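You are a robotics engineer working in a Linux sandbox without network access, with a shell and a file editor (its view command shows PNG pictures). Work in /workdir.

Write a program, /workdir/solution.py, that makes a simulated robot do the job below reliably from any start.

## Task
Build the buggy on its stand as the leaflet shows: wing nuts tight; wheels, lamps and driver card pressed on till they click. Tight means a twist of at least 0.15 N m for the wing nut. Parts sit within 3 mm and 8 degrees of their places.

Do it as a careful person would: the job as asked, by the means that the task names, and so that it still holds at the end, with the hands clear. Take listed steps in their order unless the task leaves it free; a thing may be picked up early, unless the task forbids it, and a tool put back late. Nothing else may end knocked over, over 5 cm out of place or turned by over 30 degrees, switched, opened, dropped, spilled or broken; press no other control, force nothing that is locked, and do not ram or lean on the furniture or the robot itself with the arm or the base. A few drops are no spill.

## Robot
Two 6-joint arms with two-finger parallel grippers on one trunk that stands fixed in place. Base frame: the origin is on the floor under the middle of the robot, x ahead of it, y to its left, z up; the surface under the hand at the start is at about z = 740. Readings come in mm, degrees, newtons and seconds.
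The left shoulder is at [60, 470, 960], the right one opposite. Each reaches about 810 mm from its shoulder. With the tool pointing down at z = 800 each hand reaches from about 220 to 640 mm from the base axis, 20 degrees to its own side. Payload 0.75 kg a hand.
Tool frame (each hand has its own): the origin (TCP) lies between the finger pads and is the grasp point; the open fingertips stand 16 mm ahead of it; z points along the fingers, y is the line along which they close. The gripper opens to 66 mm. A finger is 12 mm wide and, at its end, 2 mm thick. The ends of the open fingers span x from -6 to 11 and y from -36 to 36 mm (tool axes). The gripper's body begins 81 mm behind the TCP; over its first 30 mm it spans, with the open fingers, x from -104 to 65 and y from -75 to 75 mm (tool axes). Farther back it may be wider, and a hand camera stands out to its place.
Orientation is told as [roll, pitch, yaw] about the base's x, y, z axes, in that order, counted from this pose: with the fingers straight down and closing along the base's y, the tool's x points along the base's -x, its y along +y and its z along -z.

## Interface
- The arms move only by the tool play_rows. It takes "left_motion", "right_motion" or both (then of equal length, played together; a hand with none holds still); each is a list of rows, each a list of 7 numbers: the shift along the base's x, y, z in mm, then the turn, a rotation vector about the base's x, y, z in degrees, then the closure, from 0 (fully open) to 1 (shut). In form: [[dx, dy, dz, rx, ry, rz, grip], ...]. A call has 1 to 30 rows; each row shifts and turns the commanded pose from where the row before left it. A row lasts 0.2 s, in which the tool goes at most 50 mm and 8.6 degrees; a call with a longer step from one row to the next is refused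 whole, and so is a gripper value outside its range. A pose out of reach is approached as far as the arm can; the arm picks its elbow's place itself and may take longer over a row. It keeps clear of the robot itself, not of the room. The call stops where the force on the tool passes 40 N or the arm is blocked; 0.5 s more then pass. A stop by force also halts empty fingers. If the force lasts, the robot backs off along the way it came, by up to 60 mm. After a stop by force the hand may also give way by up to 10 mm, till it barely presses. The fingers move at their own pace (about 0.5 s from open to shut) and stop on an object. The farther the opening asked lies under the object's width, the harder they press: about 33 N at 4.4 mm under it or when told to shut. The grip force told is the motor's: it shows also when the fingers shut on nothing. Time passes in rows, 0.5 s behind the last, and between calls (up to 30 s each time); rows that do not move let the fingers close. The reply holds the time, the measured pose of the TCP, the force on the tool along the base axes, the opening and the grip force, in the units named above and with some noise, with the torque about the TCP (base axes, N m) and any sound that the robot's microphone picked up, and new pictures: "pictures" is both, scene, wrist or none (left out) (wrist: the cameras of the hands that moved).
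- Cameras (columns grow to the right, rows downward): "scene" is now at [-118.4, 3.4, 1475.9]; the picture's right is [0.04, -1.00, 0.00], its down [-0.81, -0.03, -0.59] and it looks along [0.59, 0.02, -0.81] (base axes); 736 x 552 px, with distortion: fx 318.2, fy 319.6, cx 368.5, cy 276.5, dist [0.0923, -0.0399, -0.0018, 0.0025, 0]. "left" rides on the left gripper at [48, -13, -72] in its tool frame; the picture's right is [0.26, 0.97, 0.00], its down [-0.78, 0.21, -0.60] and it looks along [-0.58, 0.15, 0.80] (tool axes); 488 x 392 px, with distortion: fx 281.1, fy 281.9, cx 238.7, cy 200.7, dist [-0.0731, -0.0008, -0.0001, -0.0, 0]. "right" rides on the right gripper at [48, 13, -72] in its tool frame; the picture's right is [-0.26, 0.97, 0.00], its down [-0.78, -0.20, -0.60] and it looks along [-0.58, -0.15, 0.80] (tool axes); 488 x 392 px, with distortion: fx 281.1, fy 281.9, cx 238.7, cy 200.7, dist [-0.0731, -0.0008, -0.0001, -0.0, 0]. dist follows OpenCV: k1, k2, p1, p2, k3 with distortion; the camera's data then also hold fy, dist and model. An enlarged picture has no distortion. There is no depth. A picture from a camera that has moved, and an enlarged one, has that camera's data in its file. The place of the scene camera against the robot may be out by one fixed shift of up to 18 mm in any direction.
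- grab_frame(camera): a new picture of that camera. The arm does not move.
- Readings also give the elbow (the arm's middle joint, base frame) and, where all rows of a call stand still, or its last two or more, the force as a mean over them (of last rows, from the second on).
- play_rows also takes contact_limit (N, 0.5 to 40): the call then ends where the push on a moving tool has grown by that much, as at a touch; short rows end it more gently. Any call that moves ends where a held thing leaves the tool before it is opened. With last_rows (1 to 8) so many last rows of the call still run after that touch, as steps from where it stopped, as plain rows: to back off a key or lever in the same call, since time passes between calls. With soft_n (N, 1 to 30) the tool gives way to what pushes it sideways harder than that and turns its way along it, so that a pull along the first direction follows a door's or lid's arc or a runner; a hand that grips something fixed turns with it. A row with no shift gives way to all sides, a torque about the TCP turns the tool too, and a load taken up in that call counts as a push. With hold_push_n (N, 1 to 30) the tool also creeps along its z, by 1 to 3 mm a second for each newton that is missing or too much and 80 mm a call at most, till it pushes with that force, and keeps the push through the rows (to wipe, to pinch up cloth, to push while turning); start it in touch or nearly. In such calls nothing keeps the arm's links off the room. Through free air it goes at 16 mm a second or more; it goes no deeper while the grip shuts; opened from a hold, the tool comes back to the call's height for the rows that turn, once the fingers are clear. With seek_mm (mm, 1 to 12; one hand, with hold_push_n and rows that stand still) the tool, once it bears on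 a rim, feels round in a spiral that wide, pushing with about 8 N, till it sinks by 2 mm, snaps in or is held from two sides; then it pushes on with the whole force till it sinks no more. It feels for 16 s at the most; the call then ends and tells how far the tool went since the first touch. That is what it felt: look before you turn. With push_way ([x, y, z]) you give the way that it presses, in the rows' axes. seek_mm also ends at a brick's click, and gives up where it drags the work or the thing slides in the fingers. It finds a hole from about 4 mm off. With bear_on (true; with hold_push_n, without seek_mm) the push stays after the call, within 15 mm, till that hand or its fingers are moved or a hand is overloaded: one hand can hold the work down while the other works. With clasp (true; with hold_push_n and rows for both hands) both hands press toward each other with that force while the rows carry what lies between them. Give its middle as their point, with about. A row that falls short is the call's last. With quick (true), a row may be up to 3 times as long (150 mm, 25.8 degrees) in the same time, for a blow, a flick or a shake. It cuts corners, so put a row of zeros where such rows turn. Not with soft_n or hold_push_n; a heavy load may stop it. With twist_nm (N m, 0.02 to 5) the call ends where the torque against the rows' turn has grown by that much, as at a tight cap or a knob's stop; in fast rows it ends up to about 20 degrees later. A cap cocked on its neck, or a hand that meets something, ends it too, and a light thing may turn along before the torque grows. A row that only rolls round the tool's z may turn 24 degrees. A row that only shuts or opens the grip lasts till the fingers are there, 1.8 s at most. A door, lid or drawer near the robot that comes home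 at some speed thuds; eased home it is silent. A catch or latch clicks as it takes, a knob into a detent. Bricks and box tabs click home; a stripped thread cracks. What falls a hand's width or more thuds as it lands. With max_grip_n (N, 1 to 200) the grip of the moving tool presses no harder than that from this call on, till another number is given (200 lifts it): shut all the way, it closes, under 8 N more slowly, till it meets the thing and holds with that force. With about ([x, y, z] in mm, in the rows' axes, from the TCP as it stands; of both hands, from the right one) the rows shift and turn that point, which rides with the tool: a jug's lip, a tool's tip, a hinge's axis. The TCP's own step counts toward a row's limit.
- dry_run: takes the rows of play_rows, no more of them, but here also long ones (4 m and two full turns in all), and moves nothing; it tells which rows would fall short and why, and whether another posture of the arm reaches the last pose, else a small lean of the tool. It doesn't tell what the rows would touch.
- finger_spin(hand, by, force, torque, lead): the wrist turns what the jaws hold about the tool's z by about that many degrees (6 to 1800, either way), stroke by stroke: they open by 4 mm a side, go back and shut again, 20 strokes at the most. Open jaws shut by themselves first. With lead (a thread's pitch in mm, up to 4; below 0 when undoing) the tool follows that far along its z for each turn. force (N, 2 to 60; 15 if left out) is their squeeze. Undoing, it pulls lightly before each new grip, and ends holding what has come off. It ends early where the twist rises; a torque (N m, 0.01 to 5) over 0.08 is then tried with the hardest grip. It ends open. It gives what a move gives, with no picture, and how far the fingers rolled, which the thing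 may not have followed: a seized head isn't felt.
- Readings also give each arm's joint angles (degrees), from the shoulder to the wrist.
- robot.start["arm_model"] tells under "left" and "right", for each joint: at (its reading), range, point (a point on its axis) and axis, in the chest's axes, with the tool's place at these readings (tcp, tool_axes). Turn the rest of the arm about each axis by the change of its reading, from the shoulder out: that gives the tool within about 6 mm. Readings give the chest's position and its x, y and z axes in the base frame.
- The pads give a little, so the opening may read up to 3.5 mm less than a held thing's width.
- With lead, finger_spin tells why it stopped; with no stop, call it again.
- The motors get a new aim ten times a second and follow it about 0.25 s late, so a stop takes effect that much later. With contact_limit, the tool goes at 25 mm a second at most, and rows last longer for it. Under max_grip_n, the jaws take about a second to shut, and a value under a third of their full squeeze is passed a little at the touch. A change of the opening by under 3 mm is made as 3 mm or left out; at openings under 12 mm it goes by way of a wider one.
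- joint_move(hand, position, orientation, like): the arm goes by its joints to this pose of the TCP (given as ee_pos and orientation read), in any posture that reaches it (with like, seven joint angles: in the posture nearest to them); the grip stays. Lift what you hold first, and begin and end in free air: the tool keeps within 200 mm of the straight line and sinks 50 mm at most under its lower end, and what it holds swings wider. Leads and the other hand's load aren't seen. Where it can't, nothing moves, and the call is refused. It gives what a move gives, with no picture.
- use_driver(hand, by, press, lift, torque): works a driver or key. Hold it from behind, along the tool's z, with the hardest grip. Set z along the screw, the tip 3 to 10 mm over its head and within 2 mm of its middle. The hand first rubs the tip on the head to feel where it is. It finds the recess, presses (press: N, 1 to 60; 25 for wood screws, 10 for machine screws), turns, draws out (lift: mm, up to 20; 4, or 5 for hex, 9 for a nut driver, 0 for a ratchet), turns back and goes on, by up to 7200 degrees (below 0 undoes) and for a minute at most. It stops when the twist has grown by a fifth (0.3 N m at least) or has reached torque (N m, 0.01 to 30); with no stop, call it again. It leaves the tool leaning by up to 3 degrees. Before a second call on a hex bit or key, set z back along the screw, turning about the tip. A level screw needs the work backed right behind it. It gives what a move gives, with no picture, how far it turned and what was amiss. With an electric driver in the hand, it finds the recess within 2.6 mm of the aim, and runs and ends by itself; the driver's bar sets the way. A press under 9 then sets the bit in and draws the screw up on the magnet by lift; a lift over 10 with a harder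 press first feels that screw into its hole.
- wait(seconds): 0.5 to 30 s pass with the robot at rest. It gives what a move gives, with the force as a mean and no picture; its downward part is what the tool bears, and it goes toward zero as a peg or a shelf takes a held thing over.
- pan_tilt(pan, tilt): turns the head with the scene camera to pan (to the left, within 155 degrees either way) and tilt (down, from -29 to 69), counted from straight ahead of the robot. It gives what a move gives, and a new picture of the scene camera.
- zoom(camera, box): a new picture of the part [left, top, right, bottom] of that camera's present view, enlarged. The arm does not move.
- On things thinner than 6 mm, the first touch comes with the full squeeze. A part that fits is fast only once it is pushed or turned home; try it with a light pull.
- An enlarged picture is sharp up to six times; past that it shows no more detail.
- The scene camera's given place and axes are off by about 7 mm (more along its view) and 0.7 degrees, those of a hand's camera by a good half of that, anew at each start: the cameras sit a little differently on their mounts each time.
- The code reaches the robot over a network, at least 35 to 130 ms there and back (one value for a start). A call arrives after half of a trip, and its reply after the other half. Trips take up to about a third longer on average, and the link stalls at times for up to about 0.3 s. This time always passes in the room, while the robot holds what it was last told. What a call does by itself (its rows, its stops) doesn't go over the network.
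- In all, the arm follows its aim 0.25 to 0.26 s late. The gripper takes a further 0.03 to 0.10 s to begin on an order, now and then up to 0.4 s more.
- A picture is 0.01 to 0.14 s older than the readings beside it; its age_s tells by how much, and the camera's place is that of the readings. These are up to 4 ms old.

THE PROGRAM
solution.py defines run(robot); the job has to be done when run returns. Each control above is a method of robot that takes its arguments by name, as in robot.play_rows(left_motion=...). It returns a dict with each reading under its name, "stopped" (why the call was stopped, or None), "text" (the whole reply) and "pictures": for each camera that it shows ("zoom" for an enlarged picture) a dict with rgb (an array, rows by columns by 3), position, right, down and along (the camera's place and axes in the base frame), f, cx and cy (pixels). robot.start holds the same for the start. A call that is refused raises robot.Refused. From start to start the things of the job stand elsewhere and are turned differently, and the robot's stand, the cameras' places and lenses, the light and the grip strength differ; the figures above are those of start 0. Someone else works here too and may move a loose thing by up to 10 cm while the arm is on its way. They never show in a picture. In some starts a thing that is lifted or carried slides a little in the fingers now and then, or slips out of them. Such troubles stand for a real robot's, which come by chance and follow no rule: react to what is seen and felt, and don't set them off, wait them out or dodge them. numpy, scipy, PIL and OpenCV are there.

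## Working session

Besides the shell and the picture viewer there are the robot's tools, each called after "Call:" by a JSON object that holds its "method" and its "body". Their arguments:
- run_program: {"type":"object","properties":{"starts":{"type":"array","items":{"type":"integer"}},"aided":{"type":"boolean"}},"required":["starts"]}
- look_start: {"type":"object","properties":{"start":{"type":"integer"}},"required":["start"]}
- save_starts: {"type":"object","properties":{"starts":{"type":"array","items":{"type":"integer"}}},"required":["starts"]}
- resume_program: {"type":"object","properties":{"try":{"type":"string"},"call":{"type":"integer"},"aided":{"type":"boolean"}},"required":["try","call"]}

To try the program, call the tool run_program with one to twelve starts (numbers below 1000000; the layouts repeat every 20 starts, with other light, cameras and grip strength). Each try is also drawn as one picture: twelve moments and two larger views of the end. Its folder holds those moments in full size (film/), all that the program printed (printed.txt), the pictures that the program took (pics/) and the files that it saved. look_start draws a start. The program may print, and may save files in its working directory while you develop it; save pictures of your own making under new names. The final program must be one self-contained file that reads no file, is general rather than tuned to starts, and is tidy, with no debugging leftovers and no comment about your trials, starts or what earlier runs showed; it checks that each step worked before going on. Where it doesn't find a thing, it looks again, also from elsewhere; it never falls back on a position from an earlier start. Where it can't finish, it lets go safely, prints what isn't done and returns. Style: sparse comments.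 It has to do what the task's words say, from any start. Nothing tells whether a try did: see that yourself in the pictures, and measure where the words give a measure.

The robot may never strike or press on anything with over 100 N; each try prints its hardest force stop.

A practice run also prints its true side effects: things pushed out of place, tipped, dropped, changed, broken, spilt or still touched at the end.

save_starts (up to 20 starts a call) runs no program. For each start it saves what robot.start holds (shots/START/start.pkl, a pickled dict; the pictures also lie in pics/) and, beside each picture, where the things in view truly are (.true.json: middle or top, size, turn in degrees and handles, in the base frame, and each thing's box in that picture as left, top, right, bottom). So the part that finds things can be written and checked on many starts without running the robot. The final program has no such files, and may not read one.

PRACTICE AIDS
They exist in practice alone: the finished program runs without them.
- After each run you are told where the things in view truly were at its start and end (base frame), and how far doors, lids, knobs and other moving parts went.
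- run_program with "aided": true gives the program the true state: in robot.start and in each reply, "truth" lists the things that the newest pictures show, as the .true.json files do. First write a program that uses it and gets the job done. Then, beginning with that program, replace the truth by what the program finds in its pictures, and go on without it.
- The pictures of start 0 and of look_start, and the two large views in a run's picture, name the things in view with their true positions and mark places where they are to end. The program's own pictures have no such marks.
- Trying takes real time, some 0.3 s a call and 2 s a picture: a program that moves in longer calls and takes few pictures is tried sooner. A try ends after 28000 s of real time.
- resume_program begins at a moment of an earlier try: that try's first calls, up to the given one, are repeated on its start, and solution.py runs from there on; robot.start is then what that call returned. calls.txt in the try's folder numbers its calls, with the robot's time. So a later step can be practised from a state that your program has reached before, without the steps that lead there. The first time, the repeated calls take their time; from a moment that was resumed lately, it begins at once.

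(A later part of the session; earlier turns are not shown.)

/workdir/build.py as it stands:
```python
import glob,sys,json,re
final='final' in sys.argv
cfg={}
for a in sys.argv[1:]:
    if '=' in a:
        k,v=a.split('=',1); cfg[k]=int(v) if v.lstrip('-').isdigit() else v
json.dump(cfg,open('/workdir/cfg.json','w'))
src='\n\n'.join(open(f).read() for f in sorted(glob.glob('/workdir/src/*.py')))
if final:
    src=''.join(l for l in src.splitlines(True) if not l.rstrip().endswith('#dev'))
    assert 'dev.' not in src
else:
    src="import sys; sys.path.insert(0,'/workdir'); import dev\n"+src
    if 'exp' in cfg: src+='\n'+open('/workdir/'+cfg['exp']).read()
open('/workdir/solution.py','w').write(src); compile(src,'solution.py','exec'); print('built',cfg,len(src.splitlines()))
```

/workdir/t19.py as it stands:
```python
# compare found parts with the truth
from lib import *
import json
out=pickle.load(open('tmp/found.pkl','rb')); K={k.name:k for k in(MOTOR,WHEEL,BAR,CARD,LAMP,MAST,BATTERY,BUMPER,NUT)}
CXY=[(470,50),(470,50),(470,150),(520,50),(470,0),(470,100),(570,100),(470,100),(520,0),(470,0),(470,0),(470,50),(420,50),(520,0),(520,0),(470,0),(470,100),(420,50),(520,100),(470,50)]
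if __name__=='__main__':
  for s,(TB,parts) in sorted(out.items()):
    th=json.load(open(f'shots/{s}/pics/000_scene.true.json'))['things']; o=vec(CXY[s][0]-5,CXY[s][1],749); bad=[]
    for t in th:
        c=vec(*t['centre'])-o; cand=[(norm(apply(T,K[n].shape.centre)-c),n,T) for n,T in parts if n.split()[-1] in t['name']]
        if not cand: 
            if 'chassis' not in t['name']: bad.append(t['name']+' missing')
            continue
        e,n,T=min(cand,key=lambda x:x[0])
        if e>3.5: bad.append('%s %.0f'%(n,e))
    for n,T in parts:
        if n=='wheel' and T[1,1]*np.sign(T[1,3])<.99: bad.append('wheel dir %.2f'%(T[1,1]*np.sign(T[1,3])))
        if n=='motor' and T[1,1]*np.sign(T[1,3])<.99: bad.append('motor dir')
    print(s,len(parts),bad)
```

```bash
cd /workdir; ./r t19.py > tmp/before19.txt; (./r t17.py 0 1 2 3 4 5 6 7 8 9 > tmp/f1.txt; ./r t17.py 10 11 12 13 14 15 16 17 18 19 > tmp/f2.txt); cut -c1-220 tmp/f1.txt tmp/f2.txt; ./r t19.py > tmp/after19.txt; paste -d'|' tmp/before19.txt tmp/after19.txt
```

```text
0 [473.  38. 757.] [-0.1  0.3 -0.4] 0.66 18 t 0.4 0.3 9.1 mo79 mo78 mo78 mo77 _58 wh76 wh76 wh70 wh68 _66 cl73 cl72 _49 dr81 _48 _42 _42 la76 la66 fl76 _62 _58 ba74 _56 _51 bu70 _62 _55 nu84 nu84 _61 _54 _49
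1 [478.  45. 755.] [ 0.2  0.3 -0.4] 0.65 17 t 0.4 1.5 14.4 mo83 mo82 mo79 mo76 _59 wh76 wh75 wh70 wh69 cl75 cl75 _42 dr74 _54 _45 la84 fl77 _60 _55 ba78 _47 _47 _45 bu87 _77 _77 nu83 nu81 _56 _55 _55
2 [462. 160. 745.] [ 0.6  0.9 -0.2] 0.7 18 t 0.4 0.3 9.1 mo84 mo82 mo79 mo78 _58 _43 wh72 wh72 wh70 wh68 cl76 _76 cl74 _42 dr86 _44 la87 la83 fl79 _61 ba70 _70 _42 bu80 _79 _65 nu84 nu76 _54 _54 _46
3 [511.  61. 746.] [ 0.5  0.8 -0.2] 0.65 18 t 0.4 1.4 13.6 mo82 mo82 mo81 mo78 _42 wh75 wh74 wh72 wh70 cl75 cl74 _44 dr79 _47 la82 la68 _67 _43 fl79 _60 ba77 _50 _44 _44 bu82 _78 _78 nu86 nu84 _82 _57 _50
4 [473. -11. 746.] [-0.3  0.2  0.1] 0.64 18 t 0.4 1.5 13.7 mo82 mo79 mo78 mo78 _78 _57 wh79 wh76 wh68 wh68 _68 _63 cl76 _76 cl73 dr77 _61 la90 la88 _46 fl69 _58 ba75 _60 _51 _46 bu84 _84 _84 nu86 nu85 _78 _60 _55
5 [492. 109. 738.] [ 0.3  0.2 -0.2] 0.68 18 t 0.4 0.3 9.2 mo82 mo82 mo77 mo70 _58 _48 wh79 wh75 wh68 wh68 _67 _65 cl74 cl73 _59 _52 dr83 _55 _42 la88 la88 _42 fl76 _60 _57 ba74 _47 _46 _45 bu82 _73 _73 nu84 nu76 _67 _54 
6 [554.  90. 735.] [ 0.2  0.8 -0.3] 0.69 18 t 0.4 1.6 14.2 mo85 mo83 mo78 mo73 _61 wh79 wh74 wh73 wh72 cl77 cl76 _76 _44 dr82 _46 _45 _43 la84 la78 fl79 _61 _44 ba76 _76 _72 _43 bu67 _67 nu83 nu82 _80 _65 _50
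7 [466. 103. 737.] [0.3 0.7 0.2] 0.69 18 t 0.4 1.6 13.8 mo82 mo81 mo79 mo77 _58 wh76 wh75 wh75 wh72 _65 cl74 cl74 _73 _45 dr84 _45 _43 la70 la67 _42 fl79 _58 ba78 _78 _66 bu60 _60 _52 _45 nu84 nu83 _56 _55 _51
8 [523. -20. 757.] [-0.3  0.5 -1. ] 0.68 18 t 0.4 0.3 9.2 mo83 mo82 mo80 mo79 _52 wh76 wh76 _75 wh69 wh68 _57 cl76 cl75 _75 _52 dr84 _59 la85 la55 fl73 _57 _51 ba77 _55 _44 bu68 _67 _52 nu83 nu82 _56 _53 _51
9 [474. -24. 750.] [-0.4 -0.1 -0.8] 0.72 17 t 0.4 0.3 9.7 mo82 mo82 mo81 mo79 _54 wh75 wh75 wh70 wh68 _44 cl77 _77 cl74 dr83 la74 _42 fl71 _54 ba82 _82 _42 bu76 _76 _53 nu87 nu83 _79 _57 _49
10 [486.  10. 747.] [0.5 0.4 0.3] 0.66 18 t 0.4 1.4 14.2 mo83 mo80 mo80 _80 mo78 _61 _59 wh77 wh77 wh71 wh71 _70 cl76 cl75 _57 _44 dr84 la83 la82 _44 fl72 _60 ba73 _72 _42 bu66 _66 _50 nu87 nu85 _72 _53 _47
11 [458.  64. 756.] [0.  0.6 0.4] 0.7 18 t 0.4 0.3 9.5 mo81 mo80 mo79 mo78 wh76 wh73 wh71 wh63 _59 cl75 cl74 dr82 _82 la80 la62 fl77 _59 _46 ba77 _47 bu62 _54 _46 nu82 nu81 _54 _51 _49
12 [409.  44. 753.] [0.1 0.3 0.2] 0.62 18 t 0.4 0.3 9.6 mo81 mo81 mo80 mo80 wh78 wh77 wh72 wh70 _57 cl77 _76 cl74 dr82 _54 _49 la72 la61 fl67 _56 _52 ba75 _50 bu73 _72 nu90 nu83 _53 _51 _51
13 [510.  -2. 757.] [-0.3  0.7  0.3] 0.68 18 t 0.3 1.6 13.1 mo82 _82 mo81 mo80 mo80 wh78 wh77 wh71 wh68 cl78 cl78 _58 _43 _42 dr74 _45 la83 la77 _46 fl72 _53 _46 ba72 _71 _45 bu81 _81 _60 _45 nu85 nu83 _69 _68 _48
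14 [534.   3. 759.] [-0.3 -0.2  0.5] 0.62 18 t 0.3 1.5 13.3 mo82 mo81 _81 mo80 mo78 _78 wh77 wh76 wh71 wh67 cl74 cl73 _43 dr82 _45 la77 la60 fl69 _59 ba66 _65 _57 bu70 _69 _53 nu86 nu85 _82 _52 _45
15 [481.   9. 756.] [ 0.6  0.2 -0.5] 0.65 18 t 0.3 1.4 12.9 mo82 _82 mo81 mo78 mo77 wh75 wh74 wh70 wh67 _47 _46 cl75 cl75 _61 _44 dr78 _48 _47 la81 la77 fl73 _60 ba66 _66 _54 bu63 _50 nu85 nu75 _71 _62 _47
16 [477.  98. 742.] [-0.4  0.2  0.1] 0.64 18 t 0.4 1.5 12.8 mo81 mo79 mo74 mo73 _49 wh75 wh73 wh72 wh71 cl75 cl74 _74 _42 dr83 _54 la74 la73 fl78 _57 _43 ba78 _54 _54 _50 bu80 _78 _77 _48 nu84 nu60 _58 _58 _58
17 [427.  46. 765.] [-0.7  0.1 -0.1] 0.69 18 t 0.3 1.4 13.2 mo83 mo81 _81 mo80 mo79 _59 wh77 wh74 wh73 _72 wh72 cl74 cl74 _43 dr84 _48 la86 la80 fl78 _62 ba76 _76 _50 _46 bu79 _79 _79 nu83 nu77 _72 _63 _56
18 [520. 125. 755.] [0.2 0.2 1. ] 0.68 17 t 0.3 1.4 12.5 mo82 mo82 mo80 _80 mo78 _65 wh75 wh74 wh74 wh70 _61 cl76 cl74 _51 _44 dr54 _48 la88 la86 _44 fl79 _60 _55 _42 bu48 _47 _45 nu91 nu81 _66 _61 _56
19 [458.  50. 748.] [ 0.3  0.9 -0.5] 0.7 18 t 0.3 0.3 8.4 mo80 mo80 mo79 mo76 wh74 wh73 wh72 _71 wh70 cl75 cl75 _61 dr85 _48 la84 la75 fl76 _57 ba76 _60 _44 _44 bu78 _77 _66 nu83 nu81 _58 _55 _55
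0 18 ['bumper 4']|0 18 ['bumper 4']
1 17 []|1 17 []
2 18 []|2 18 []
3 18 ['bumper 5']|3 18 ['bumper 5']
4 18 []|4 18 []
5 18 ['bumper 7', 'wheel dir -1.00']|5 18 ['bumper 7', 'wheel dir -1.00']
6 18 []|6 18 []
7 18 []|7 18 []
8 18 []|8 18 []
9 17 []|9 17 []
10 18 ['flag mast 4']|10 18 ['flag mast 4']
11 18 ['flag mast 4']|11 18 ['flag mast 4']
12 18 []|12 18 []
13 18 []|13 18 []
14 18 []|14 18 []
15 18 []|15 18 []
16 18 ['flag mast 4', 'wing nut 15']|16 18 ['flag mast 4', 'wing nut 15']
17 18 []|17 18 []
18 17 ['bumper 17', 'block battery missing', 'wheel dir -1.00']|18 17 ['bumper 17', 'block battery missing', 'wheel dir -1.00']
19 18 []|19 18 []
```

```bash
cd /workdir; python build.py bad=1 tries=7 cap=4200; rm -rf tmp/src_039; cp -r src tmp/src_039; df -h . | tail -1
```

```text
built {'bad': 1, 'tries': 7, 'cap': 4200} 2609
/dev/vda        252G  4.3G   77G   6% /
```

Call:
{"method": "run_program", "body": {"starts": [43,44,45,48]}}

```text
start 43: the program ran to its end; ended at 1688 s after 1101 calls; force stops 6, the hardest at 40 N; side effects: none; picture: runs/039_start43/film.png
truly, at the start (base frame, mm): yellow drive motor middle [455.0, 282.0, 760.0], turned 0.0 degrees; yellow drive motor middle [585.0, 282.0, 760.0], turned 180.0 degrees; yellow drive motor middle [455.0, -182.0, 760.0], turned 0.0 degrees; yellow drive motor middle [585.0, -182.0, 760.0], turned -180.0 degrees; teal clamp bar middle [507.0, 390.0, 760.0], turned -90.0 degrees; teal clamp bar middle [559.0, 390.0, 760.0], turned -90.0 degrees; grey bumper middle [656.0, 418.0, 755.0], turned 81.0 degrees; block battery middle [491.0, -287.0, 773.0], turned -82.0 degrees; flag mast middle [630.0, -303.0, 801.0], turned -90.0 degrees; red wheel middle [413.0, 184.0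, 775.0], turned 0.0 degrees; red wheel middle [503.0, 184.0, 775.0], turned -180.0 degrees; red wheel middle [413.0, -84.0, 775.0], turned 0.0 degrees; red wheel middle [503.0, -84.0, 775.0], turned 180.0 degrees; wing nut middle [410.0, 413.0, 755.0], turned 119.0 degrees; amber lamp middle [347.0, 25.0, 756.0], turned -158.0 degrees; wing nut middle [464.0, 388.0, 755.0], turned 1.0 degrees
truly, at the end (base frame, mm): yellow drive motor middle [502.0, 63.0, 785.0], turned -13.0 degrees; yellow drive motor middle [584.0, 45.0, 785.0], turned 167.0 degrees; yellow drive motor middle [485.0, -14.0, 785.0], turned -13.0 degrees; yellow drive motor middle [566.0, -32.0, 785.0], turned 168.0 degrees; teal clamp bar middle [481.0, 28.0, 799.0], turned -104.0 degrees; teal clamp bar middle [588.0, 5.0, 799.0], turned -103.0 degrees; grey bumper middle [693.0, 371.0, 755.0], turned 76.0 degrees; block battery middle [472.0, -319.0, 773.0], turned -85.0 degrees; flag mast middle [604.0, -348.0, 801.0], turned -99.0 degrees; red wheel middle [428.0, 158.0, 775.0], turned -4.0 degrees; red wheel middle [609.0, 85.0, 758.0], turned 169.0 degrees; red wheel middle [407.0, -109.0, 775.0], turned -5.0 degrees; red wheel middle [497.0, -116.0, 775.0], turned 175.0 degrees; wing nut middle [481.0, 28.0, 810.0], turned -44.0 degrees; amber lamp middle [393.0, 25.0, 756.0], turned -95.0 degrees; wing nut middle [588.0, 4.0, 810.0], turned -121.0 degrees
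trouble: the rear left wheel does not go home
trouble: the rear left wheel does not go home
trouble: the rear left wheel is not in its seat
trouble: the wheel is not where it was
trouble: the rear left wheel is not in its seat
trouble: the wheel was not caught
trouble: there is no way to take the wheel
given up: ['rear left wheel'] sim 1688 real 3018

start 44: the program ran to its end; ended at 1562 s after 1079 calls; force stops 0; side effects: none; picture: runs/039_start44/film.png
truly, at the start (base frame, mm): yellow drive motor middle [405.0, 232.0, 760.0], turned 0.0 degrees; yellow drive motor middle [534.0, 232.0, 760.0], turned -180.0 degrees; yellow drive motor middle [406.0, -232.0, 760.0], turned 0.0 degrees; yellow drive motor middle [535.0, -232.0, 760.0], turned -180.0 degrees; teal clamp bar middle [457.0, 340.0, 760.0], turned -90.0 degrees; teal clamp bar middle [509.0, 340.0, 760.0], turned -90.0 degrees; grey bumper middle [336.0, 327.0, 755.0], turned 84.0 degrees; block battery middle [473.0, -274.0, 773.0], turned 70.0 degrees; flag mast middle [580.0, -353.0, 801.0], turned -90.0 degrees; red wheel middle [363.0, 134.0, 775.0], turned 0.0 degrees; red wheel middle [453.0, 134.0, 775.0], turned -180.0 degrees; red wheel middle [364.0, -134.0, 775.0], turned 0.0 degrees; red wheel middle [454.0, -134.0, 775.0], turned -180.0 degrees; wing nut middle [416.0, 388.0, 755.0], turned 143.0 degrees; amber lamp middle [300.0, -330.0, 756.0], turned 96.0 degrees; wing nut middle [566.0, 321.0, 755.0], turned -8.0 degrees
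truly, at the end (base frame, mm): yellow drive motor middle [453.0, 55.0, 781.0], turned 1.0 degrees; yellow drive motor middle [536.0, 56.0, 781.0], turned -179.0 degrees; yellow drive motor middle [454.0, -24.0, 781.0], turned 1.0 degrees; yellow drive motor middle [537.0, -22.0, 781.0], turned -179.0 degrees; teal clamp bar middle [440.0, 15.0, 795.0], turned -90.0 degrees; teal clamp bar middle [550.0, 18.0, 795.0], turned -91.0 degrees; grey bumper middle [401.0, 15.0, 776.0], turned 91.0 degrees; block battery middle [510.0, 17.0, 794.0], turned 91.0 degrees; flag mast middle [599.0, 18.0, 822.0], turned 0.0 degrees; red wheel middle [432.0, 71.0, 781.0], turned 1.0 degrees; red wheel middle [556.0, 73.0, 781.0], turned -179.0 degrees; red wheel middle [434.0, -41.0, 781.0], turned 1.0 degrees; red wheel middle [558.0, -39.0, 781.0], turned -179.0 degrees; wing nut middle [440.0, 15.0, 806.0], turned -32.0 degrees; amber lamp middle [401.0, -15.0, 791.0], turned 178.0 degrees; wing nut middle [550.0, 17.0, 806.0], turned -109.0 degrees
trouble: the wing nut cannot be held as its seat demands
trouble: the driver card is not where it was
trouble: the driver card was not caught
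given up: [] sim 1562 real 2647

start 45: the program ran to its end; ended at 1653 s after 1142 calls; force stops 0; side effects: none; picture: runs/039_start45/film.png
truly, at the start (base frame, mm): yellow drive motor middle [405.0, 332.0, 760.0], turned 0.0 degrees; yellow drive motor middle [535.0, 332.0, 760.0], turned 180.0 degrees; yellow drive motor middle [405.0, -132.0, 760.0], turned 0.0 degrees; yellow drive motor middle [535.0, -132.0, 760.0], turned -180.0 degrees; teal clamp bar middle [457.0, 440.0, 760.0], turned -90.0 degrees; teal clamp bar middle [509.0, 440.0, 760.0], turned -90.0 degrees; grey bumper middle [597.0, 494.0, 755.0], turned -137.0 degrees; block battery middle [564.0, -181.0, 773.0], turned -133.0 degrees; flag mast middle [580.0, -253.0, 801.0], turned -90.0 degrees; red wheel middle [363.0, 234.0, 775.0], turned 0.0 degrees; red wheel middle [453.0, 234.0, 775.0], turned -180.0 degrees; red wheel middle [363.0, -34.0, 775.0], turned 0.0 degrees; red wheel middle [453.0, -34.0, 775.0], turned 180.0 degrees; wing nut middle [362.0, 502.0, 755.0], turned -53.0 degrees; amber lamp middle [574.0, -306.0, 756.0], turned 97.0 degrees; wing nut middle [416.0, 471.0, 755.0], turned 21.0 degrees
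truly, at the end (base frame, mm): yellow drive motor middle [444.0, 141.0, 781.0], turned 4.0 degrees; yellow drive motor middle [527.0, 146.0, 781.0], turned -177.0 degrees; yellow drive motor middle [448.0, 63.0, 785.0], turned 4.0 degrees; yellow drive motor middle [531.0, 68.0, 785.0], turned -176.0 degrees; teal clamp bar middle [433.0, 101.0, 797.0], turned 92.0 degrees; teal clamp bar middle [543.0, 109.0, 797.0], turned -88.0 degrees; grey bumper middle [393.0, 99.0, 778.0], turned 94.0 degrees; block battery middle [502.0, 106.0, 796.0], turned -86.0 degrees; flag mast middle [592.0, 115.0, 824.0], turned 4.0 degrees; red wheel middle [423.0, 157.0, 780.0], turned 4.0 degrees; red wheel middle [547.0, 164.0, 780.0], turned -176.0 degrees; red wheel middle [429.0, 45.0, 785.0], turned 4.0 degrees; red wheel middle [553.0, 52.0, 785.0], turned -177.0 degrees; wing nut middle [433.0, 102.0, 808.0], turned 50.0 degrees; amber lamp middle [396.0, 69.0, 795.0], turned 136.0 degrees; wing nut middle [543.0, 109.0, 807.0], turned -80.0 degrees
trouble: the wing nut cannot be held as its seat demands
trouble: the battery is not seen at its seat
given up: [] sim 1653 real 2992

start 48: the program ran to its end; ended at 1774 s after 897 calls; force stops 1, the hardest at 40 N; side effects: none; picture: runs/039_start48/film.png
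truly, at the start (base frame, mm): yellow drive motor middle [455.0, 232.0, 760.0], turned 0.0 degrees; yellow drive motor middle [585.0, 232.0, 760.0], turned 180.0 degrees; yellow drive motor middle [455.0, -232.0, 760.0], turned 0.0 degrees; yellow drive motor middle [585.0, -232.0, 760.0], turned -180.0 degrees; teal clamp bar middle [507.0, 340.0, 760.0], turned -90.0 degrees; teal clamp bar middle [559.0, 340.0, 760.0], turned -90.0 degrees; grey bumper middle [359.0, 269.0, 755.0], turned -12.0 degrees; block battery middle [532.0, -303.0, 773.0], turned 60.0 degrees; flag mast middle [630.0, -353.0, 801.0], turned -90.0 degrees; red wheel middle [413.0, 134.0, 775.0], turned 0.0 degrees; red wheel middle [503.0, 134.0, 775.0], turned -180.0 degrees; red wheel middle [413.0, -134.0, 775.0], turned 0.0 degrees; red wheel middle [503.0, -134.0, 775.0], turned 180.0 degrees; wing nut middle [466.0, 367.0, 755.0], turned -76.0 degrees; amber lamp middle [386.0, -271.0, 756.0], turned -52.0 degrees; wing nut middle [426.0, 334.0, 755.0], turned 175.0 degrees
truly, at the end (base frame, mm): yellow drive motor middle [460.0, 165.0, 772.0], turned -34.0 degrees; yellow drive motor middle [528.0, 119.0, 778.0], turned 146.0 degrees; yellow drive motor middle [415.0, 101.0, 786.0], turned -34.0 degrees; yellow drive motor middle [484.0, 55.0, 792.0], turned 146.0 degrees; teal clamp bar middle [427.0, 143.0, 792.0], turned -126.0 degrees; teal clamp bar middle [518.0, 82.0, 799.0], turned -126.0 degrees; grey bumper middle [302.0, 228.0, 755.0], turned -85.0 degrees; block battery middle [506.0, -267.0, 773.0], turned 67.0 degrees; flag mast middle [603.0, -307.0, 801.0], turned -85.0 degrees; red wheel middle [335.0, 155.0, 775.0], turned 6.0 degrees; red wheel middle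 [555.0, 121.0, 776.0], turned 148.0 degrees; red wheel middle [364.0, -111.0, 775.0], turned 6.0 degrees; red wheel middle [535.0, -22.0, 758.0], turned 155.0 degrees; wing nut middle [427.0, 146.0, 802.0], turned -170.0 degrees; amber lamp middle [353.0, -252.0, 756.0], turned -46.0 degrees; wing nut middle [518.0, 84.0, 810.0], turned -122.0 degrees
trouble: the rear right wheel is not in its seat
trouble: there is no way to take the wheel
trouble: there is no way to take the wheel
trouble: there is no way to take the wheel
trouble: there is no way to take the wheel
trouble: there is no way to take the wheel
trouble: the wheel is not where it was
given up: ['rear right wheel'] sim 1774 real 3139
```

```bash
cd /workdir; for s in 43 48 45 44; do echo == $s; grep -E "TROUBLE|ENTERED|TIGHT|BUG|GIVEN|SLID|STOP|SOUND|trouble in" runs/039_start$s/log.txt | cut -c1-150; done
```

```text
== 43
44 76s BOARD SLID [-74.1 2.9 -0.1 0.0 0.0 0.0]
49 83s BOARD SLID [0.8 2.9 -0.5 0.0 0.0 1.8]
78 135s ENTERED rear left motor 1
116 182s ENTERED rear right motor 4
142 214s ENTERED front left motor 1
165 244s ENTERED front right motor 0
189 277s ENTERED rear clamp bar 1
211 303s ENTERED front clamp bar 0
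232 332s ENTERED rear wing nut 0
335 564s STOP stopped in row 17 (left hand): the torque grew by the amount asked; the commanded pose is now the measured one
354 585s STOP stopped in row 2 (left hand): the held thing left the tool; the commanded pose is now the measured one
363 596s STOP stopped in row 9 (left hand): the torque grew by the amount asked; the commanded pose is now the measured one
397 634s TIGHT 0.40 -0.19
432 686s ENTERED front wing nut 0
509 887s STOP stopped in row 19 (left hand): the torque grew by the amount asked; the commanded pose is now the measured one
527 906s TIGHT 0.38 -0.13
548 930s ENTERED rear left wheel 0
568 950s STOP stopped in row 1 (right hand): the force on the tool passed its limit at 40 N (the readings are from after the stop); the commanded pose
595 984s STOP stopped in row 1 (right hand): the force on the tool passed its limit at 40 N (the readings are from after the stop); the commanded pose
627 1020s STOP stopped in row 1 (right hand): the force on the tool passed its limit at 40 N (the readings are from after the stop); the commanded pos
659 1057s STOP stopped in row 1 (right hand): the force on the tool passed its limit at 40 N (the readings are from after the stop); the commanded pos
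663 1061s TROUBLE the rear left wheel does not go home
694 1107s STOP stopped in row 1 (right hand): the force on the tool passed its limit at 40 N (the readings are from after the stop); the commanded pos
727 1144s STOP stopped in row 1 (right hand): the force on the tool passed its limit at 40 N (the readings are from after the stop); the commanded pos
769 1191s TROUBLE the rear left wheel does not go home
776 1202s BOARD SLID [-5.3 -20.0 0.1 -0.0 0.0 -0.4]
825 1264s TROUBLE the rear left wheel is not in its seat
830 1267s BOARD SLID [-5.4 -19.2 -0.1 0.0 -0.0 -0.3]
840 1295s TROUBLE the wheel is not where it was
889 1365s ENTERED rear left wheel 1
1002 1546s TROUBLE the rear left wheel is not in its seat
1007 1549s BOARD SLID [-7.6 -24.8 0.0 -0.0 0.0 -0.4]
1027 1581s TROUBLE the wheel was not caught
1036 1601s TROUBLE there is no way to take the wheel
1036 1601s GIVEN UP rear left wheel
1054 1630s BOARD SLID [100.1 61.1 -0.2 0.0 0.0 0.0]
1059 1636s BOARD SLID [-6.0 -35.9 0.7 0.1 -0.1 -5.0]
1076 1656s BOARD SLID [0.7 33.0 -0.0 0.0 0.0 0.0]
1081 1662s BOARD SLID [-0.7 -33.0 0.1 -0.0 0.0 -0.0]
1094 1679s BOARD SLID [0.7 32.1 -0.0 0.0 0.0 0.0]
1099 1685s BOARD SLID [-0.8 -32.1 0.2 -0.0 0.0 -0.0]
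== 48
41 75s BOARD SLID [-113.8 3.2 0.6 0.0 0.0 0.0]
46 81s BOARD SLID [0.1 3.7 -0.7 -0.0 0.0 3.4]
77 133s ENTERED rear left motor 1
117 180s ENTERED rear right motor 5
145 214s ENTERED front left motor 2
170 245s ENTERED front right motor 1
202 285s ENTERED rear clamp bar 3
223 311s ENTERED front clamp bar 0
249 340s ENTERED rear wing nut 0
345 562s STOP stopped in row 18 (left hand): the torque grew by the amount asked; the commanded pose is now the measured one
364 584s TIGHT 0.35 -0.32
382 607s ENTERED front wing nut 0
457 792s STOP stopped in row 24 (left hand): the torque grew by the amount asked; the commanded pose is now the measured one
476 813s TIGHT 0.34 -0.29
497 832s ENTERED rear left wheel 0
542 879s SOUND ['snap']
572 917s ENTERED rear right wheel 0
652 1014s TROUBLE the rear right wheel is not in its seat
657 1020s BOARD SLID [-1.6 8.1 0.2 0.0 0.0 0.3]
684 1121s TROUBLE there is no way to take the wheel
718 1258s TROUBLE there is no way to take the wheel
753 1381s TROUBLE there is no way to take the wheel
788 1506s TROUBLE there is no way to take the wheel
823 1627s TROUBLE there is no way to take the wheel
835 1682s TROUBLE the wheel is not where it was
835 1682s GIVEN UP rear right wheel
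853 1712s BOARD SLID [109.8 -18.3 -0.8 0.0 0.0 0.0]
858 1718s BOARD SLID [-83.8 38.0 1.1 0.0 -0.0 0.8]
862 1726s STOP stopped in row 6 (left hand): the force on the tool passed its limit at 40 N (the readings are from after the stop); the commanded pose
874 1741s BOARD SLID [91.1 -36.4 -0.9 0.0 0.0 0.0]
879 1747s BOARD SLID [-67.3 34.6 0.7 -0.0 -0.0 1.6]
890 1764s BOARD SLID [68.5 -31.4 -0.6 0.0 0.0 0.0]
895 1771s BOARD SLID [-67.8 32.0 0.7 -0.0 0.0 -0.0]
== 45
27 50s BOARD SLID [-48.8 4.5 0.9 0.0 0.0 0.0]
32 56s BOARD SLID [0.3 2.1 -0.1 0.0 0.0 1.3]
63 107s ENTERED rear left motor 2
105 166s ENTERED rear right motor 0
126 192s ENTERED front left motor 0
148 218s ENTERED front right motor 0
178 254s ENTERED rear clamp bar 1
199 283s ENTERED front clamp bar 0
222 313s ENTERED rear wing nut 0
308 513s STOP stopped in row 19 (left hand): the torque grew by the amount asked; the commanded pose is now the measured one
329 534s TIGHT 0.36 -0.30
417 663s TROUBLE the wing nut cannot be held as its seat demands
442 705s ENTERED front wing nut 0
524 909s STOP stopped in row 23 (left hand): the torque grew by the amount asked; the commanded pose is now the measured one
543 930s TIGHT 0.32 -0.09
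568 956s ENTERED rear left wheel 0
586 974s SOUND ['snap']
623 1018s ENTERED rear right wheel 4
641 1036s SOUND ['snap']
668 1071s ENTERED front left wheel 0
684 1087s SOUND ['snap']
727 1143s ENTERED front right wheel 1
742 1158s SOUND ['snap']
779 1212s ENTERED bumper 0
808 1244s ENTERED left lamp 1
811 1247s SOUND ['snap']
864 1323s ENTERED right lamp 3
867 1326s SOUND ['snap']
912 1390s ENTERED driver card 1
913 1390s SOUND ['snap']
971 1462s trouble in insert the battery is not seen at its seat
972 1463s TROUBLE the battery is not seen at its seat
1054 1536s ENTERED battery 4
1115 1606s ENTERED flag mast 2
1135 1644s BOARD SLID [51.3 -11.6 -1.0 0.0 0.0 0.0]
1140 1649s BOARD SLID [-1.8 12.1 0.5 0.0 -0.0 1.3]
== 44
43 75s BOARD SLID [-66.5 2.3 1.1 0.0 0.0 0.0]
48 81s BOARD SLID [0.7 3.9 -0.5 0.0 0.0 1.9]
74 127s ENTERED rear left motor 0
95 155s ENTERED rear right motor 0
124 190s ENTERED front left motor 2
149 220s ENTERED front right motor 0
171 250s ENTERED rear clamp bar 0
198 281s ENTERED front clamp bar 2
286 393s TROUBLE the wing nut cannot be held as its seat demands
370 495s ENTERED rear wing nut 1
462 692s STOP stopped in row 15 (left hand): the torque grew by the amount asked; the commanded pose is now the measured one
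500 736s STOP stopped in row 8 (left hand): the torque grew by the amount asked; the commanded pose is now the measured one
517 753s TIGHT 0.51 0.22
535 777s ENTERED front wing nut 0
623 985s STOP stopped in row 18 (left hand): the torque grew by the amount asked; the commanded pose is now the measured one
642 1004s TIGHT 0.40 -0.22
662 1026s ENTERED rear left wheel 0
679 1041s SOUND ['snap']
703 1070s ENTERED rear right wheel 0
718 1084s SOUND ['snap']
742 1112s ENTERED front left wheel 0
761 1129s SOUND ['snap']
799 1166s ENTERED front right wheel 1
815 1181s SOUND ['snap']
840 1211s ENTERED bumper 0
881 1272s ENTERED left lamp 0
886 1277s SOUND ['snap']
927 1337s ENTERED right lamp 0
931 1340s SOUND ['snap']
941 1361s TROUBLE the driver card is not where it was
956 1388s TROUBLE the driver card was not caught
999 1450s ENTERED driver card 0
1001 1452s SOUND ['snap']
1031 1486s ENTERED battery 2
1055 1523s ENTERED flag mast 0
1072 1553s BOARD SLID [75.6 2.2 -1.3 0.0 0.0 0.0]
1077 1559s BOARD SLID [-1.4 8.0 0.7 -0.0 -0.1 0.8]
```

```bash
cd /workdir; cat src/70_arm.py
```

```text
# ---------------------------------------------------------------- the arms

class Trouble(Exception):
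    """A step cannot go on as it was planned."""


class Bearings:
    """A Kalman filter for the board's pose and for what each arm's readings miss."""
    ARM = np.r_[1.2, 1.2, 1.5, 2.5, 2.5, 2.5, 3, 3, 4, 0.7, 0.7, 0.7, 0.5, 1.2, 0.4, 2, 2, 2]
    DRIFT = vec(0.5, 0.5, 0.5, 0.15, 0.15, 0.15)

    def __init__(self, board):
        self.start, self.x = board, np.zeros(54)
        self.P = np.diag(np.r_[10, 10, 6, 0.5, 0.5, 1, self.ARM, self.DRIFT, self.ARM, self.DRIFT] ** 2)

    def own(self, side):
        return np.arange(24) + (6 if side > 0 else 30)

    def board(self, x=None):
        return motion((self.x if x is None else x)[:6], self.start[:3, 3]) @ self.start

    def tool(self, side, q, x=None):
        """The true tool pose on the board at these joint readings."""
        e = (self.x if x is None else x)[self.own(side)]
        upper, fore = math.sin((q[1] + CROOK) * RAD), math.sin((q[1] + q[2]) * RAD)
        sag = np.r_[0, e[12] * (upper + 0.6 * fore - 1), e[13] * (fore - 0.9), e[14] * forward(side, q)[1][2, 3:5] / RAD / HAND, 0]
        T = shifted(forward(side, q + e[:6] + sag)[0], e[15:18]) @ pose(e[6:9], rot(e[9:12]))
        return inv(self.board(x)) @ motion(e[18:], T[:3, 3]) @ T

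    def drift(self, side, way):
        """Forgets the local part of an arm's error as its joints travel."""
        i, keep = self.own(side)[18:], math.exp(-way / 30)
        self.x[i] *= keep
        self.P[i] *= keep
        self.P[:, i] *= keep
        self.P[i, i] += (1 - keep ** 2) * self.DRIFT ** 2

    def jolt(self, shift):
        self.P[[0, 1, 5], [0, 1, 5]] += vec(shift, shift, shift / 5) ** 2

    def shift(self, board):
        self.x[:6] = between(self.start, board)
        self.jolt(3)

    def doubt(self, side, q, about):
        """How the tool's pose about a point depends on the state, and its covariance."""
        T, H = self.tool(side, q), np.zeros((6, 54))
        for i in np.r_[:6, self.own(side)]:
            H[:, i] = between(T, self.tool(side, q, self.x + 0.01 * np.eye(54)[i]), about) / 0.01
        return H, H @ self.P @ H.T

    def learn(self, H, before, change, after):
        gain = self.P @ H.T @ np.linalg.inv(before)
        self.x += gain @ change
        self.P += gain @ (after - before) @ gain.T


class Play:
    """Each joint rests anywhere within its band round its aim less its lead; both are learnt as the arm moves."""
    SCATTER = vec(0.06, 0.14, 0.12, 0.05, 0.06, 0.1)

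    def __init__(self, side):
        self.side, self.x = side, vec(0, 0, 0, 0, 0, 0, 0.31, 0.76, 0.45, 0.1, 0.1, 0.3)
        self.P = np.diag(vec(0.08, 0.25, 0.15, 0.08, 0.1, 0.1, 0.06, 0.15, 0.1, 0.04, 0.04, 0.08) ** 2)

    @property
    def band(self):
        return np.maximum(self.x[6:], (0.27, 0.4, 0.25, 0.05, 0.05, 0.1))

    def lead(self, q):
        upper, fore = math.sin((q[1] + CROOK) * RAD), math.sin((q[1] + q[2]) * RAD)
        return self.x[:6] - vec(0, 0.83 * upper + 0.5 * fore, 0.52 * fore, 0, 0, 0)

    def rest(self, q, aim):
        middle = aim - self.lead(q)
        return np.clip(q, middle - self.band, middle + self.band)

    def aims(self, q, aim, path):
        """The aims that lead the joints from q through a path."""
        found = []
        for goal in path:
            share = np.clip((goal - q) / self.SCATTER, -1, 1)
            band = np.clip(np.sign(share) * (aim - q - self.lead(q)), self.band, self.band + 0.35)
            aim = goal + (aim - q) * (1 - abs(share)) + self.lead(goal) * abs(share) + band * share
            q = self.rest(q, aim)
            found.append(aim)
        return found

    def learn(self, before, aims, after):
        q, way, gone, edge = before, np.zeros(6), np.zeros(6), aims[-1].copy()
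        for aim in aims:
            step = self.rest(q, aim) - q
            moved = abs(step) > 1e-6
            gone = np.where(step * way < 0, 0, gone) + abs(step)
            q, way, edge = q + step, np.where(moved, np.sign(step), way), np.where(moved, aim, edge)
        self.P[:6, :6] += np.diag(self.SCATTER ** 2) * min(1.5, 0.03 + 0.04 * norm((after - before)[:5]))
        i = np.nonzero(gone > 2 * self.SCATTER)[0]
        H = np.c_[np.eye(6), np.diag(way)][i]
        # The arm's own solution for a pose is a little off in its turn.
        S = 0.18 * np.linalg.pinv(forward(self.side, after)[1], 1e-3)[i, 3:]
        C = np.linalg.inv(H @ self.P @ H.T + S @ S.T + np.diag(self.SCATTER[i] ** 2))
        miss = (edge - after - self.lead(after) - way * self.band)[i]
        gain = self.P @ H.T @ C / max(1, miss @ C @ miss / 20)
        self.x += gain @ miss
        self.P -= gain @ H @ self.P


def line(A, B, pace, turn=6.0):
    """Poses from A to B, in steps of no more than `pace` mm and `turn` degrees."""
    d = between(A, B)
    n = int(max(norm(d[:3]) / pace, norm(d[3:]) / turn)) + 1
    return [motion(d * (k + 1) / n, A[:3, 3]) @ A for k in range(n)]


class Arm:
    """One arm with its gripper and camera. Tool poses are true poses on the board unless they are readings or aims."""

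    def __init__(self, cell, name, side):
        self.cell, self.name, self.side, self.play = cell, name, side, Play(side)
        self.aim = self.q = self.mount = self.part = self.grasp = self.taken = self.braced = None
        self.closure, self.told, self.width, self.synced, self.parked = 0.0, 0.0, 0.0, False, False

    def hear(self, reply):
        angles = Rotation.from_euler('xyz', reply[self.name + '_orientation'], degrees=True)
        self.read = pose(reply[self.name + '_ee_pos'], angles.as_matrix() @ DOWN)
        q = inverse(self.side, self.read)[0]
        if self.q is not None and self.cell.bearings:
            self.cell.bearings.drift(self.side, norm((q - self.q) * (1, 1, 1, 1, 1, 0.3)))
        self.q, self.opening = q, reply[self.name + '_grip_width']
        self.force, self.moment = vec(*reply[self.name + '_contact_force']), vec(*reply[self.name + '_moment'])

    @property
    def board(self):
        return self.cell.bearings.board()

    @property
    def tool(self):
        return self.cell.bearings.tool(self.side, self.q)

    @property
    def load(self):
        """The pose of the part in the hand."""
        return self.tool @ inv(self.grasp)

    def joints(self, T):
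        """The joint readings at which the tool is at T."""
        read = self.board @ T
        for _ in range(3):
            q = inverse(self.side, read)[0]
            read = forward(self.side, q)[0] @ inv(self.cell.bearings.tool(self.side, q)) @ T
        return inverse(self.side, read)[0]

    def body(self, T=None):
        """The hand, and what it holds, as things."""
        T = self.tool if T is None else T
        held = [(self.part.kind.shape, T @ inv(self.grasp))] if self.part else []
        return finger_things(T, max(self.opening, self.width if self.part else 0)) + held

    def send(self, aims, free=True, turn=8.4, wait=0, **options):
        """Plays rows through these aims; the fingers stay as they are for `wait` rows. Returns the reason for a stop."""
        poses = [self.aim]
        for T in aims:
            poses += line(poses[-1], T, 48, turn)
        for k in range(0, len(poses) - 1, 30):
            piece, before = poses[k:k + 31], self.q
            rows = [[*map(float, between(A, B)), self.told if i < wait else self.closure]
                    for i, (A, B) in enumerate(zip(piece, piece[1:]), k)]
            reply = self.cell.call('play_rows', pictures='none', **{self.name + '_motion': rows}, **options)
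            self.aim, self.told, self.parked = piece[-1], rows[-1][6], False
            dev.move(self, before, piece, free, options)  #dev
            if reply['stopped']:
                for arm in self.cell.arms:
                    arm.sync()
            if self.part and (self.opening < self.width - 5.5 or 'left the tool' in str(reply['stopped'])):
                part, self.part = self.part, None
                part.T = settle(part.kind, self.load, self.cell.things(part))[0]
                raise Trouble(f'the {part.kind.name} slipped out of the fingers')
            if reply['stopped']:
                return reply['stopped']
            if free:
                self.play.learn(before, list(inverse(self.side, np.array(piece[1:]))[0]), self.q)
        return None

    def follow(self, path, aim=None, **options):
        aims = self.play.aims(self.q, inverse(self.side, self.aim)[0] if aim is None else aim, path)
        return self.send([forward(self.side, np.clip(q, *LIMITS.T - vec(2, -2)[:, None]))[0] for q in aims], **options)

    def sync(self):
        """Gives the arm a known aim, near where it stands."""
        if not self.synced:
            self.aim = forward(self.side, self.q + self.play.lead(self.q))[0]
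            angles = Rotation.from_matrix(self.aim[:3, :3] @ DOWN).as_euler('xyz', degrees=True)
            place = dict(position=self.aim[:3, 3].tolist(), orientation=angles.tolist())
            self.synced = not self.cell.call('joint_move', hand=self.name, **place)['stopped']

    def glide(self, *goals, pace=12.0, **options):
        """Goes straight through these poses."""
        poses = [self.tool]
        for T in goals:
            poses += line(poses[-1], T, pace)
        return self.follow([self.joints(T) for T in poses[1:]], **options)

    def steps(self, corners):
        path = []
        for a, b in zip(corners, corners[1:]):
            d = forward(self.side, (a + b) / 2)[1] @ (b - a)
            n = math.ceil(max(norm(d[:3]) / 40, norm(d[3:]) / 7.2, 1e-6))
            path += [a + (b - a) * (k + 1) / n for k in range(n)]
        return path

    def route(self, goal, things):
        """Joint readings from here to a goal, as high over the things as need be."""
        def room(q):
            T = self.cell.bearings.tool(self.side, q)
            least = hand_room(T, max(self.opening, WIDE * (1 - self.closure)), things, 0, 22)
            return clearance(apply(T @ inv(self.grasp), self.part.kind.outline), things, 0, least) if self.part else least

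        def raised(q, lift):
            return np.clip(q + vec(0, -lift, 0, 0, lift, 0), *LIMITS.T)

        def way_out(q, here):
            """Where lifting the arm would graze something, the hand first backs off in a straight line."""
            T, found = self.cell.bearings.tool(self.side, q), []
            for way in (None, Z, unit(Z - T[:3, 2]), -T[:3, 2]):
                out = [] if way is None else [np.clip(self.joints(shifted(T, way * d)), *LIMITS.T) for d in (20, 40, 60, 80)]
                found.append((min(map(room, out + [raised((out or [q])[-1], lift) for lift in (2, 4, 6, 9, 12)])), out))
                if found[-1][0] > min(here - 1, 6):
                    break
            return [q] + max(found, key=lambda f: f[0])[1]

        best, first, last = None, room(self.q), room(goal)
        leave, come = [self.q], [goal]
        for lift in (0, 4, 8, 13, 19, 26):
            if lift == 4:
                leave, come = way_out(self.q, first), way_out(goal, last)[::-1]
            path = self.steps(leave + [raised(leave[-1], lift), raised(come[0], lift)] + come)
            gone = np.cumsum([norm((forward(self.side, b)[1] @ (b - a)) * (1, 1, 1, 2, 2, 2)) for a, b in zip([self.q] + path, path)])
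            want = np.minimum(21, np.minimum(first - 1 + 0.2 * gone, last - 1 + 0.2 * (gone[-1] - gone)))
            short = max(w - room(q) for w, q in zip(want, path))
            if best is None or short < best[0] - 1:
                best = short, path
            if short <= 0:
                break
        if best[0] > 5 or len(leave + come) > 2: dev.note('route', best[0], first, last, len(leave), len(come), lift)  #dev
        return best[1]

    def travel(self, T):
        """Goes to a pose in free air, clear of everything on the way."""
        other = self.cell.other(self)
        if not other.parked and not other.part and other.braced is None:
            other.park()
        self.go(self.joints(T))

    def go(self, goal):
        self.sync()
        other = self.cell.other(self)
        if self.cell.bearings:
            path = self.route(goal, self.cell.obstacles() + other.body() + [(PALM, other.tool)])
        else:
            path = self.steps([self.q, goal])
        before = ([self.q] + path)[-2]
        stopped = self.follow(path[:-1] + [before + (goal - before) * k for k in (0.6, 0.9, 1)], wait=len(path) // 2)
        if stopped:
            raise Trouble(f'the {self.name} arm was stopped: {stopped}')

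    def park(self):
        self.go(inverse(self.side, pose((330, 490 * self.side, 1030), DOWN))[0])
        self.parked = True

    def slant(self, at, way, side=1):
        """A way to come to a point, near `way`, on which none of the three big joints stands still or turns back."""
        out = unit((at - apply(inv(self.board), vec(60, 470 * self.side, 960))) * (1, 1, 0))
        axes = np.array([-Z, out, side * np.cross(Z, out)])
        shares = axes @ way
        slant = np.where(abs(shares) < 0.4, 0.4, shares) @ axes
        return slant / (slant @ way)

    def onward(self, shift, slant):
        """The nearest to a shift that the arm can make with no big joint turning back from its way along the slant."""
        B = self.tool[:3, :3] @ self.read[:3, :3].T @ np.linalg.inv(np.linalg.inv(forward(self.side, self.q)[1])[:3, :3])
        B = B * np.sign(np.linalg.solve(B, slant))
        return B @ nnls(B, shift)[0]

    def creep(self, *shifts, **options):
        """Shifts the aim without turning it, which the arm follows best."""
        R = self.read[:3, :3] @ self.tool[:3, :3].T
        return self.send([shifted(self.aim, R @ d) for d in shifts], **options)

    def roll(self, degrees, pace=22, **options):
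        count = int(abs(degrees) / pace) + 1
        return self.send([self.aim @ pose(R=about_z(degrees * (k + 1) / count)) for k in range(count)], False, 24, **options)

    def spin(self, degrees, point, **options):
        """Rolls the hand by the wrist's joints alone, with the middle of the fingertips kept over a point."""
        path, q, count = [], self.q, int(abs(degrees) / 7.7) + 1
        for _ in range(count):
            q = q - vec(0, 0, 0, 0, 0, self.side * degrees / count)
            for _ in range(2):
                J = self.board[:3, :2].T @ forward(self.side, q)[1][:3, 3:5]
                q[3:5] += np.linalg.solve(J, (point - apply(self.cell.bearings.tool(self.side, q), TIP))[:2])
            path.append(q)
        # Aims in the middle of their bands keep the big joints still.
        return self.follow(path, self.q + self.play.lead(self.q), free=False, **options)

    def push(self, force, at):
        """Winds the soft joints up so that the hand, which touches something, pushes with that force at a point."""
        if self.braced is None:
            self.braced = inverse(self.side, self.aim)[0]
        R = self.read[:3, :3] @ self.tool[:3, :3].T
        force, lever = R @ force, R @ (at - self.tool[:3, 3])
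        J = forward(self.side, self.q)[1]
        torques = (J[:3].T @ force / RAD + J[3:].T @ np.cross(lever, force)) / 1000
        return self.send([forward(self.side, self.braced + np.clip(torques / STIFFNESS, -6, 6))[0]], free=False)

    def relax(self):
        if self.braced is not None:
            aim, self.braced = forward(self.side, self.braced)[0], None
            self.send([aim], free=False)

    def rise(self, height=70.0):
        """Lifts the hand straight up out of the things."""
        self.relax()
        short = height - apply(self.tool, TIP)[2]
        if short > 0:
            self.glide(shifted(self.tool, Z * short), pace=8)

    def settle(self, T, back, tolerance=1.1):
        """Brings the fingertips, which have come in against `back`, to their place at T. Returns how far off they are."""
        for tries in range(7):
            off = apply(T, TIP) - apply(self.tool, TIP)
            if norm(off) < tolerance * (1 if tries < 4 else 1.6) or tries == 6:
                return norm(off)
            if norm(np.cross(off, back)) < 0.7 * tolerance and off @ back < 0:
                self.creep(-back * norm(off))
            else:
                self.glide(T)

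    def grip(self, opening):
        self.closure = float(np.clip(1 - opening / WIDE, 0, 1))
        parked = self.parked
        self.send([self.aim], free=False)
        self.parked = parked

    def picture(self):
        pic = self.cell.call('zoom', camera=self.name, box=[0, 0, *self.frame])['pictures']['zoom']
        return View(pic, self.tool @ self.mount)

    def calibrate(self, pic):
        """Finds where the camera sits on the hand, from the fingers in its picture."""
        self.frame = pic['rgb'].shape[1::-1]
        self.mount = inv(self.read) @ camera_pose(pic)
        view, fingers = View(pic, self.mount), finger_things(np.eye(4), self.opening)
        fit = track([view], fingers, [], self.mount[:3, 3], spread(4, 0.6))
        dev.note('mount', self.name, between(np.eye(4), fit.M, self.mount[:3, 3]), fit.quality)  #dev
        if fit.quality > 0.5:
            self.mount = inv(fit.M) @ self.mount

    def look(self):
        """Takes a picture, and learns from the board in it where the hand is."""
        cell, bearings = self.cell, self.cell.bearings
        bearings.drift(self.side, 1.5)
        calm, rng = bearings.P.copy(), np.random.default_rng(0)
        for trial, jolt in enumerate((0, 0, 0, 0, 3, 3, 8, 8, 0, 0, 8)):
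            if trial < 2:
                # The first picture may be older than the arm's last move.
                view, best = self.picture(), None
            about, bearings.P = view.T[:3, 3].copy(), calm.copy()
            bearings.jolt(jolt)
            H, doubt = bearings.doubt(self.side, self.q, about)
            fit = track([view], cell.fixed(), cell.things()[2:] + self.body(), about, np.linalg.cholesky(doubt),
                        z=rng.normal(size=6) * (trial > 1))
            if best is None or fit.quality > best[0].quality + 0.05:
                best = fit, H, doubt, bearings.P
            if fit.quality > 0.45 or fit.points < 40:
                break
        fit, H, doubt, P = best
        dev.note('look', self.name, -between(np.eye(4), fit.M, about), np.sqrt(np.diag(doubt)), fit.quality, fit.points, trial)  #dev
        view.sure = fit.quality > 0.33 and fit.points >= 40
        bearings.P = P if view.sure else calm
        if view.sure:
            bearings.learn(H, doubt, between(view.T, inv(fit.M) @ view.T), fit.cov)
            view.T = self.tool @ self.mount
        return view
```

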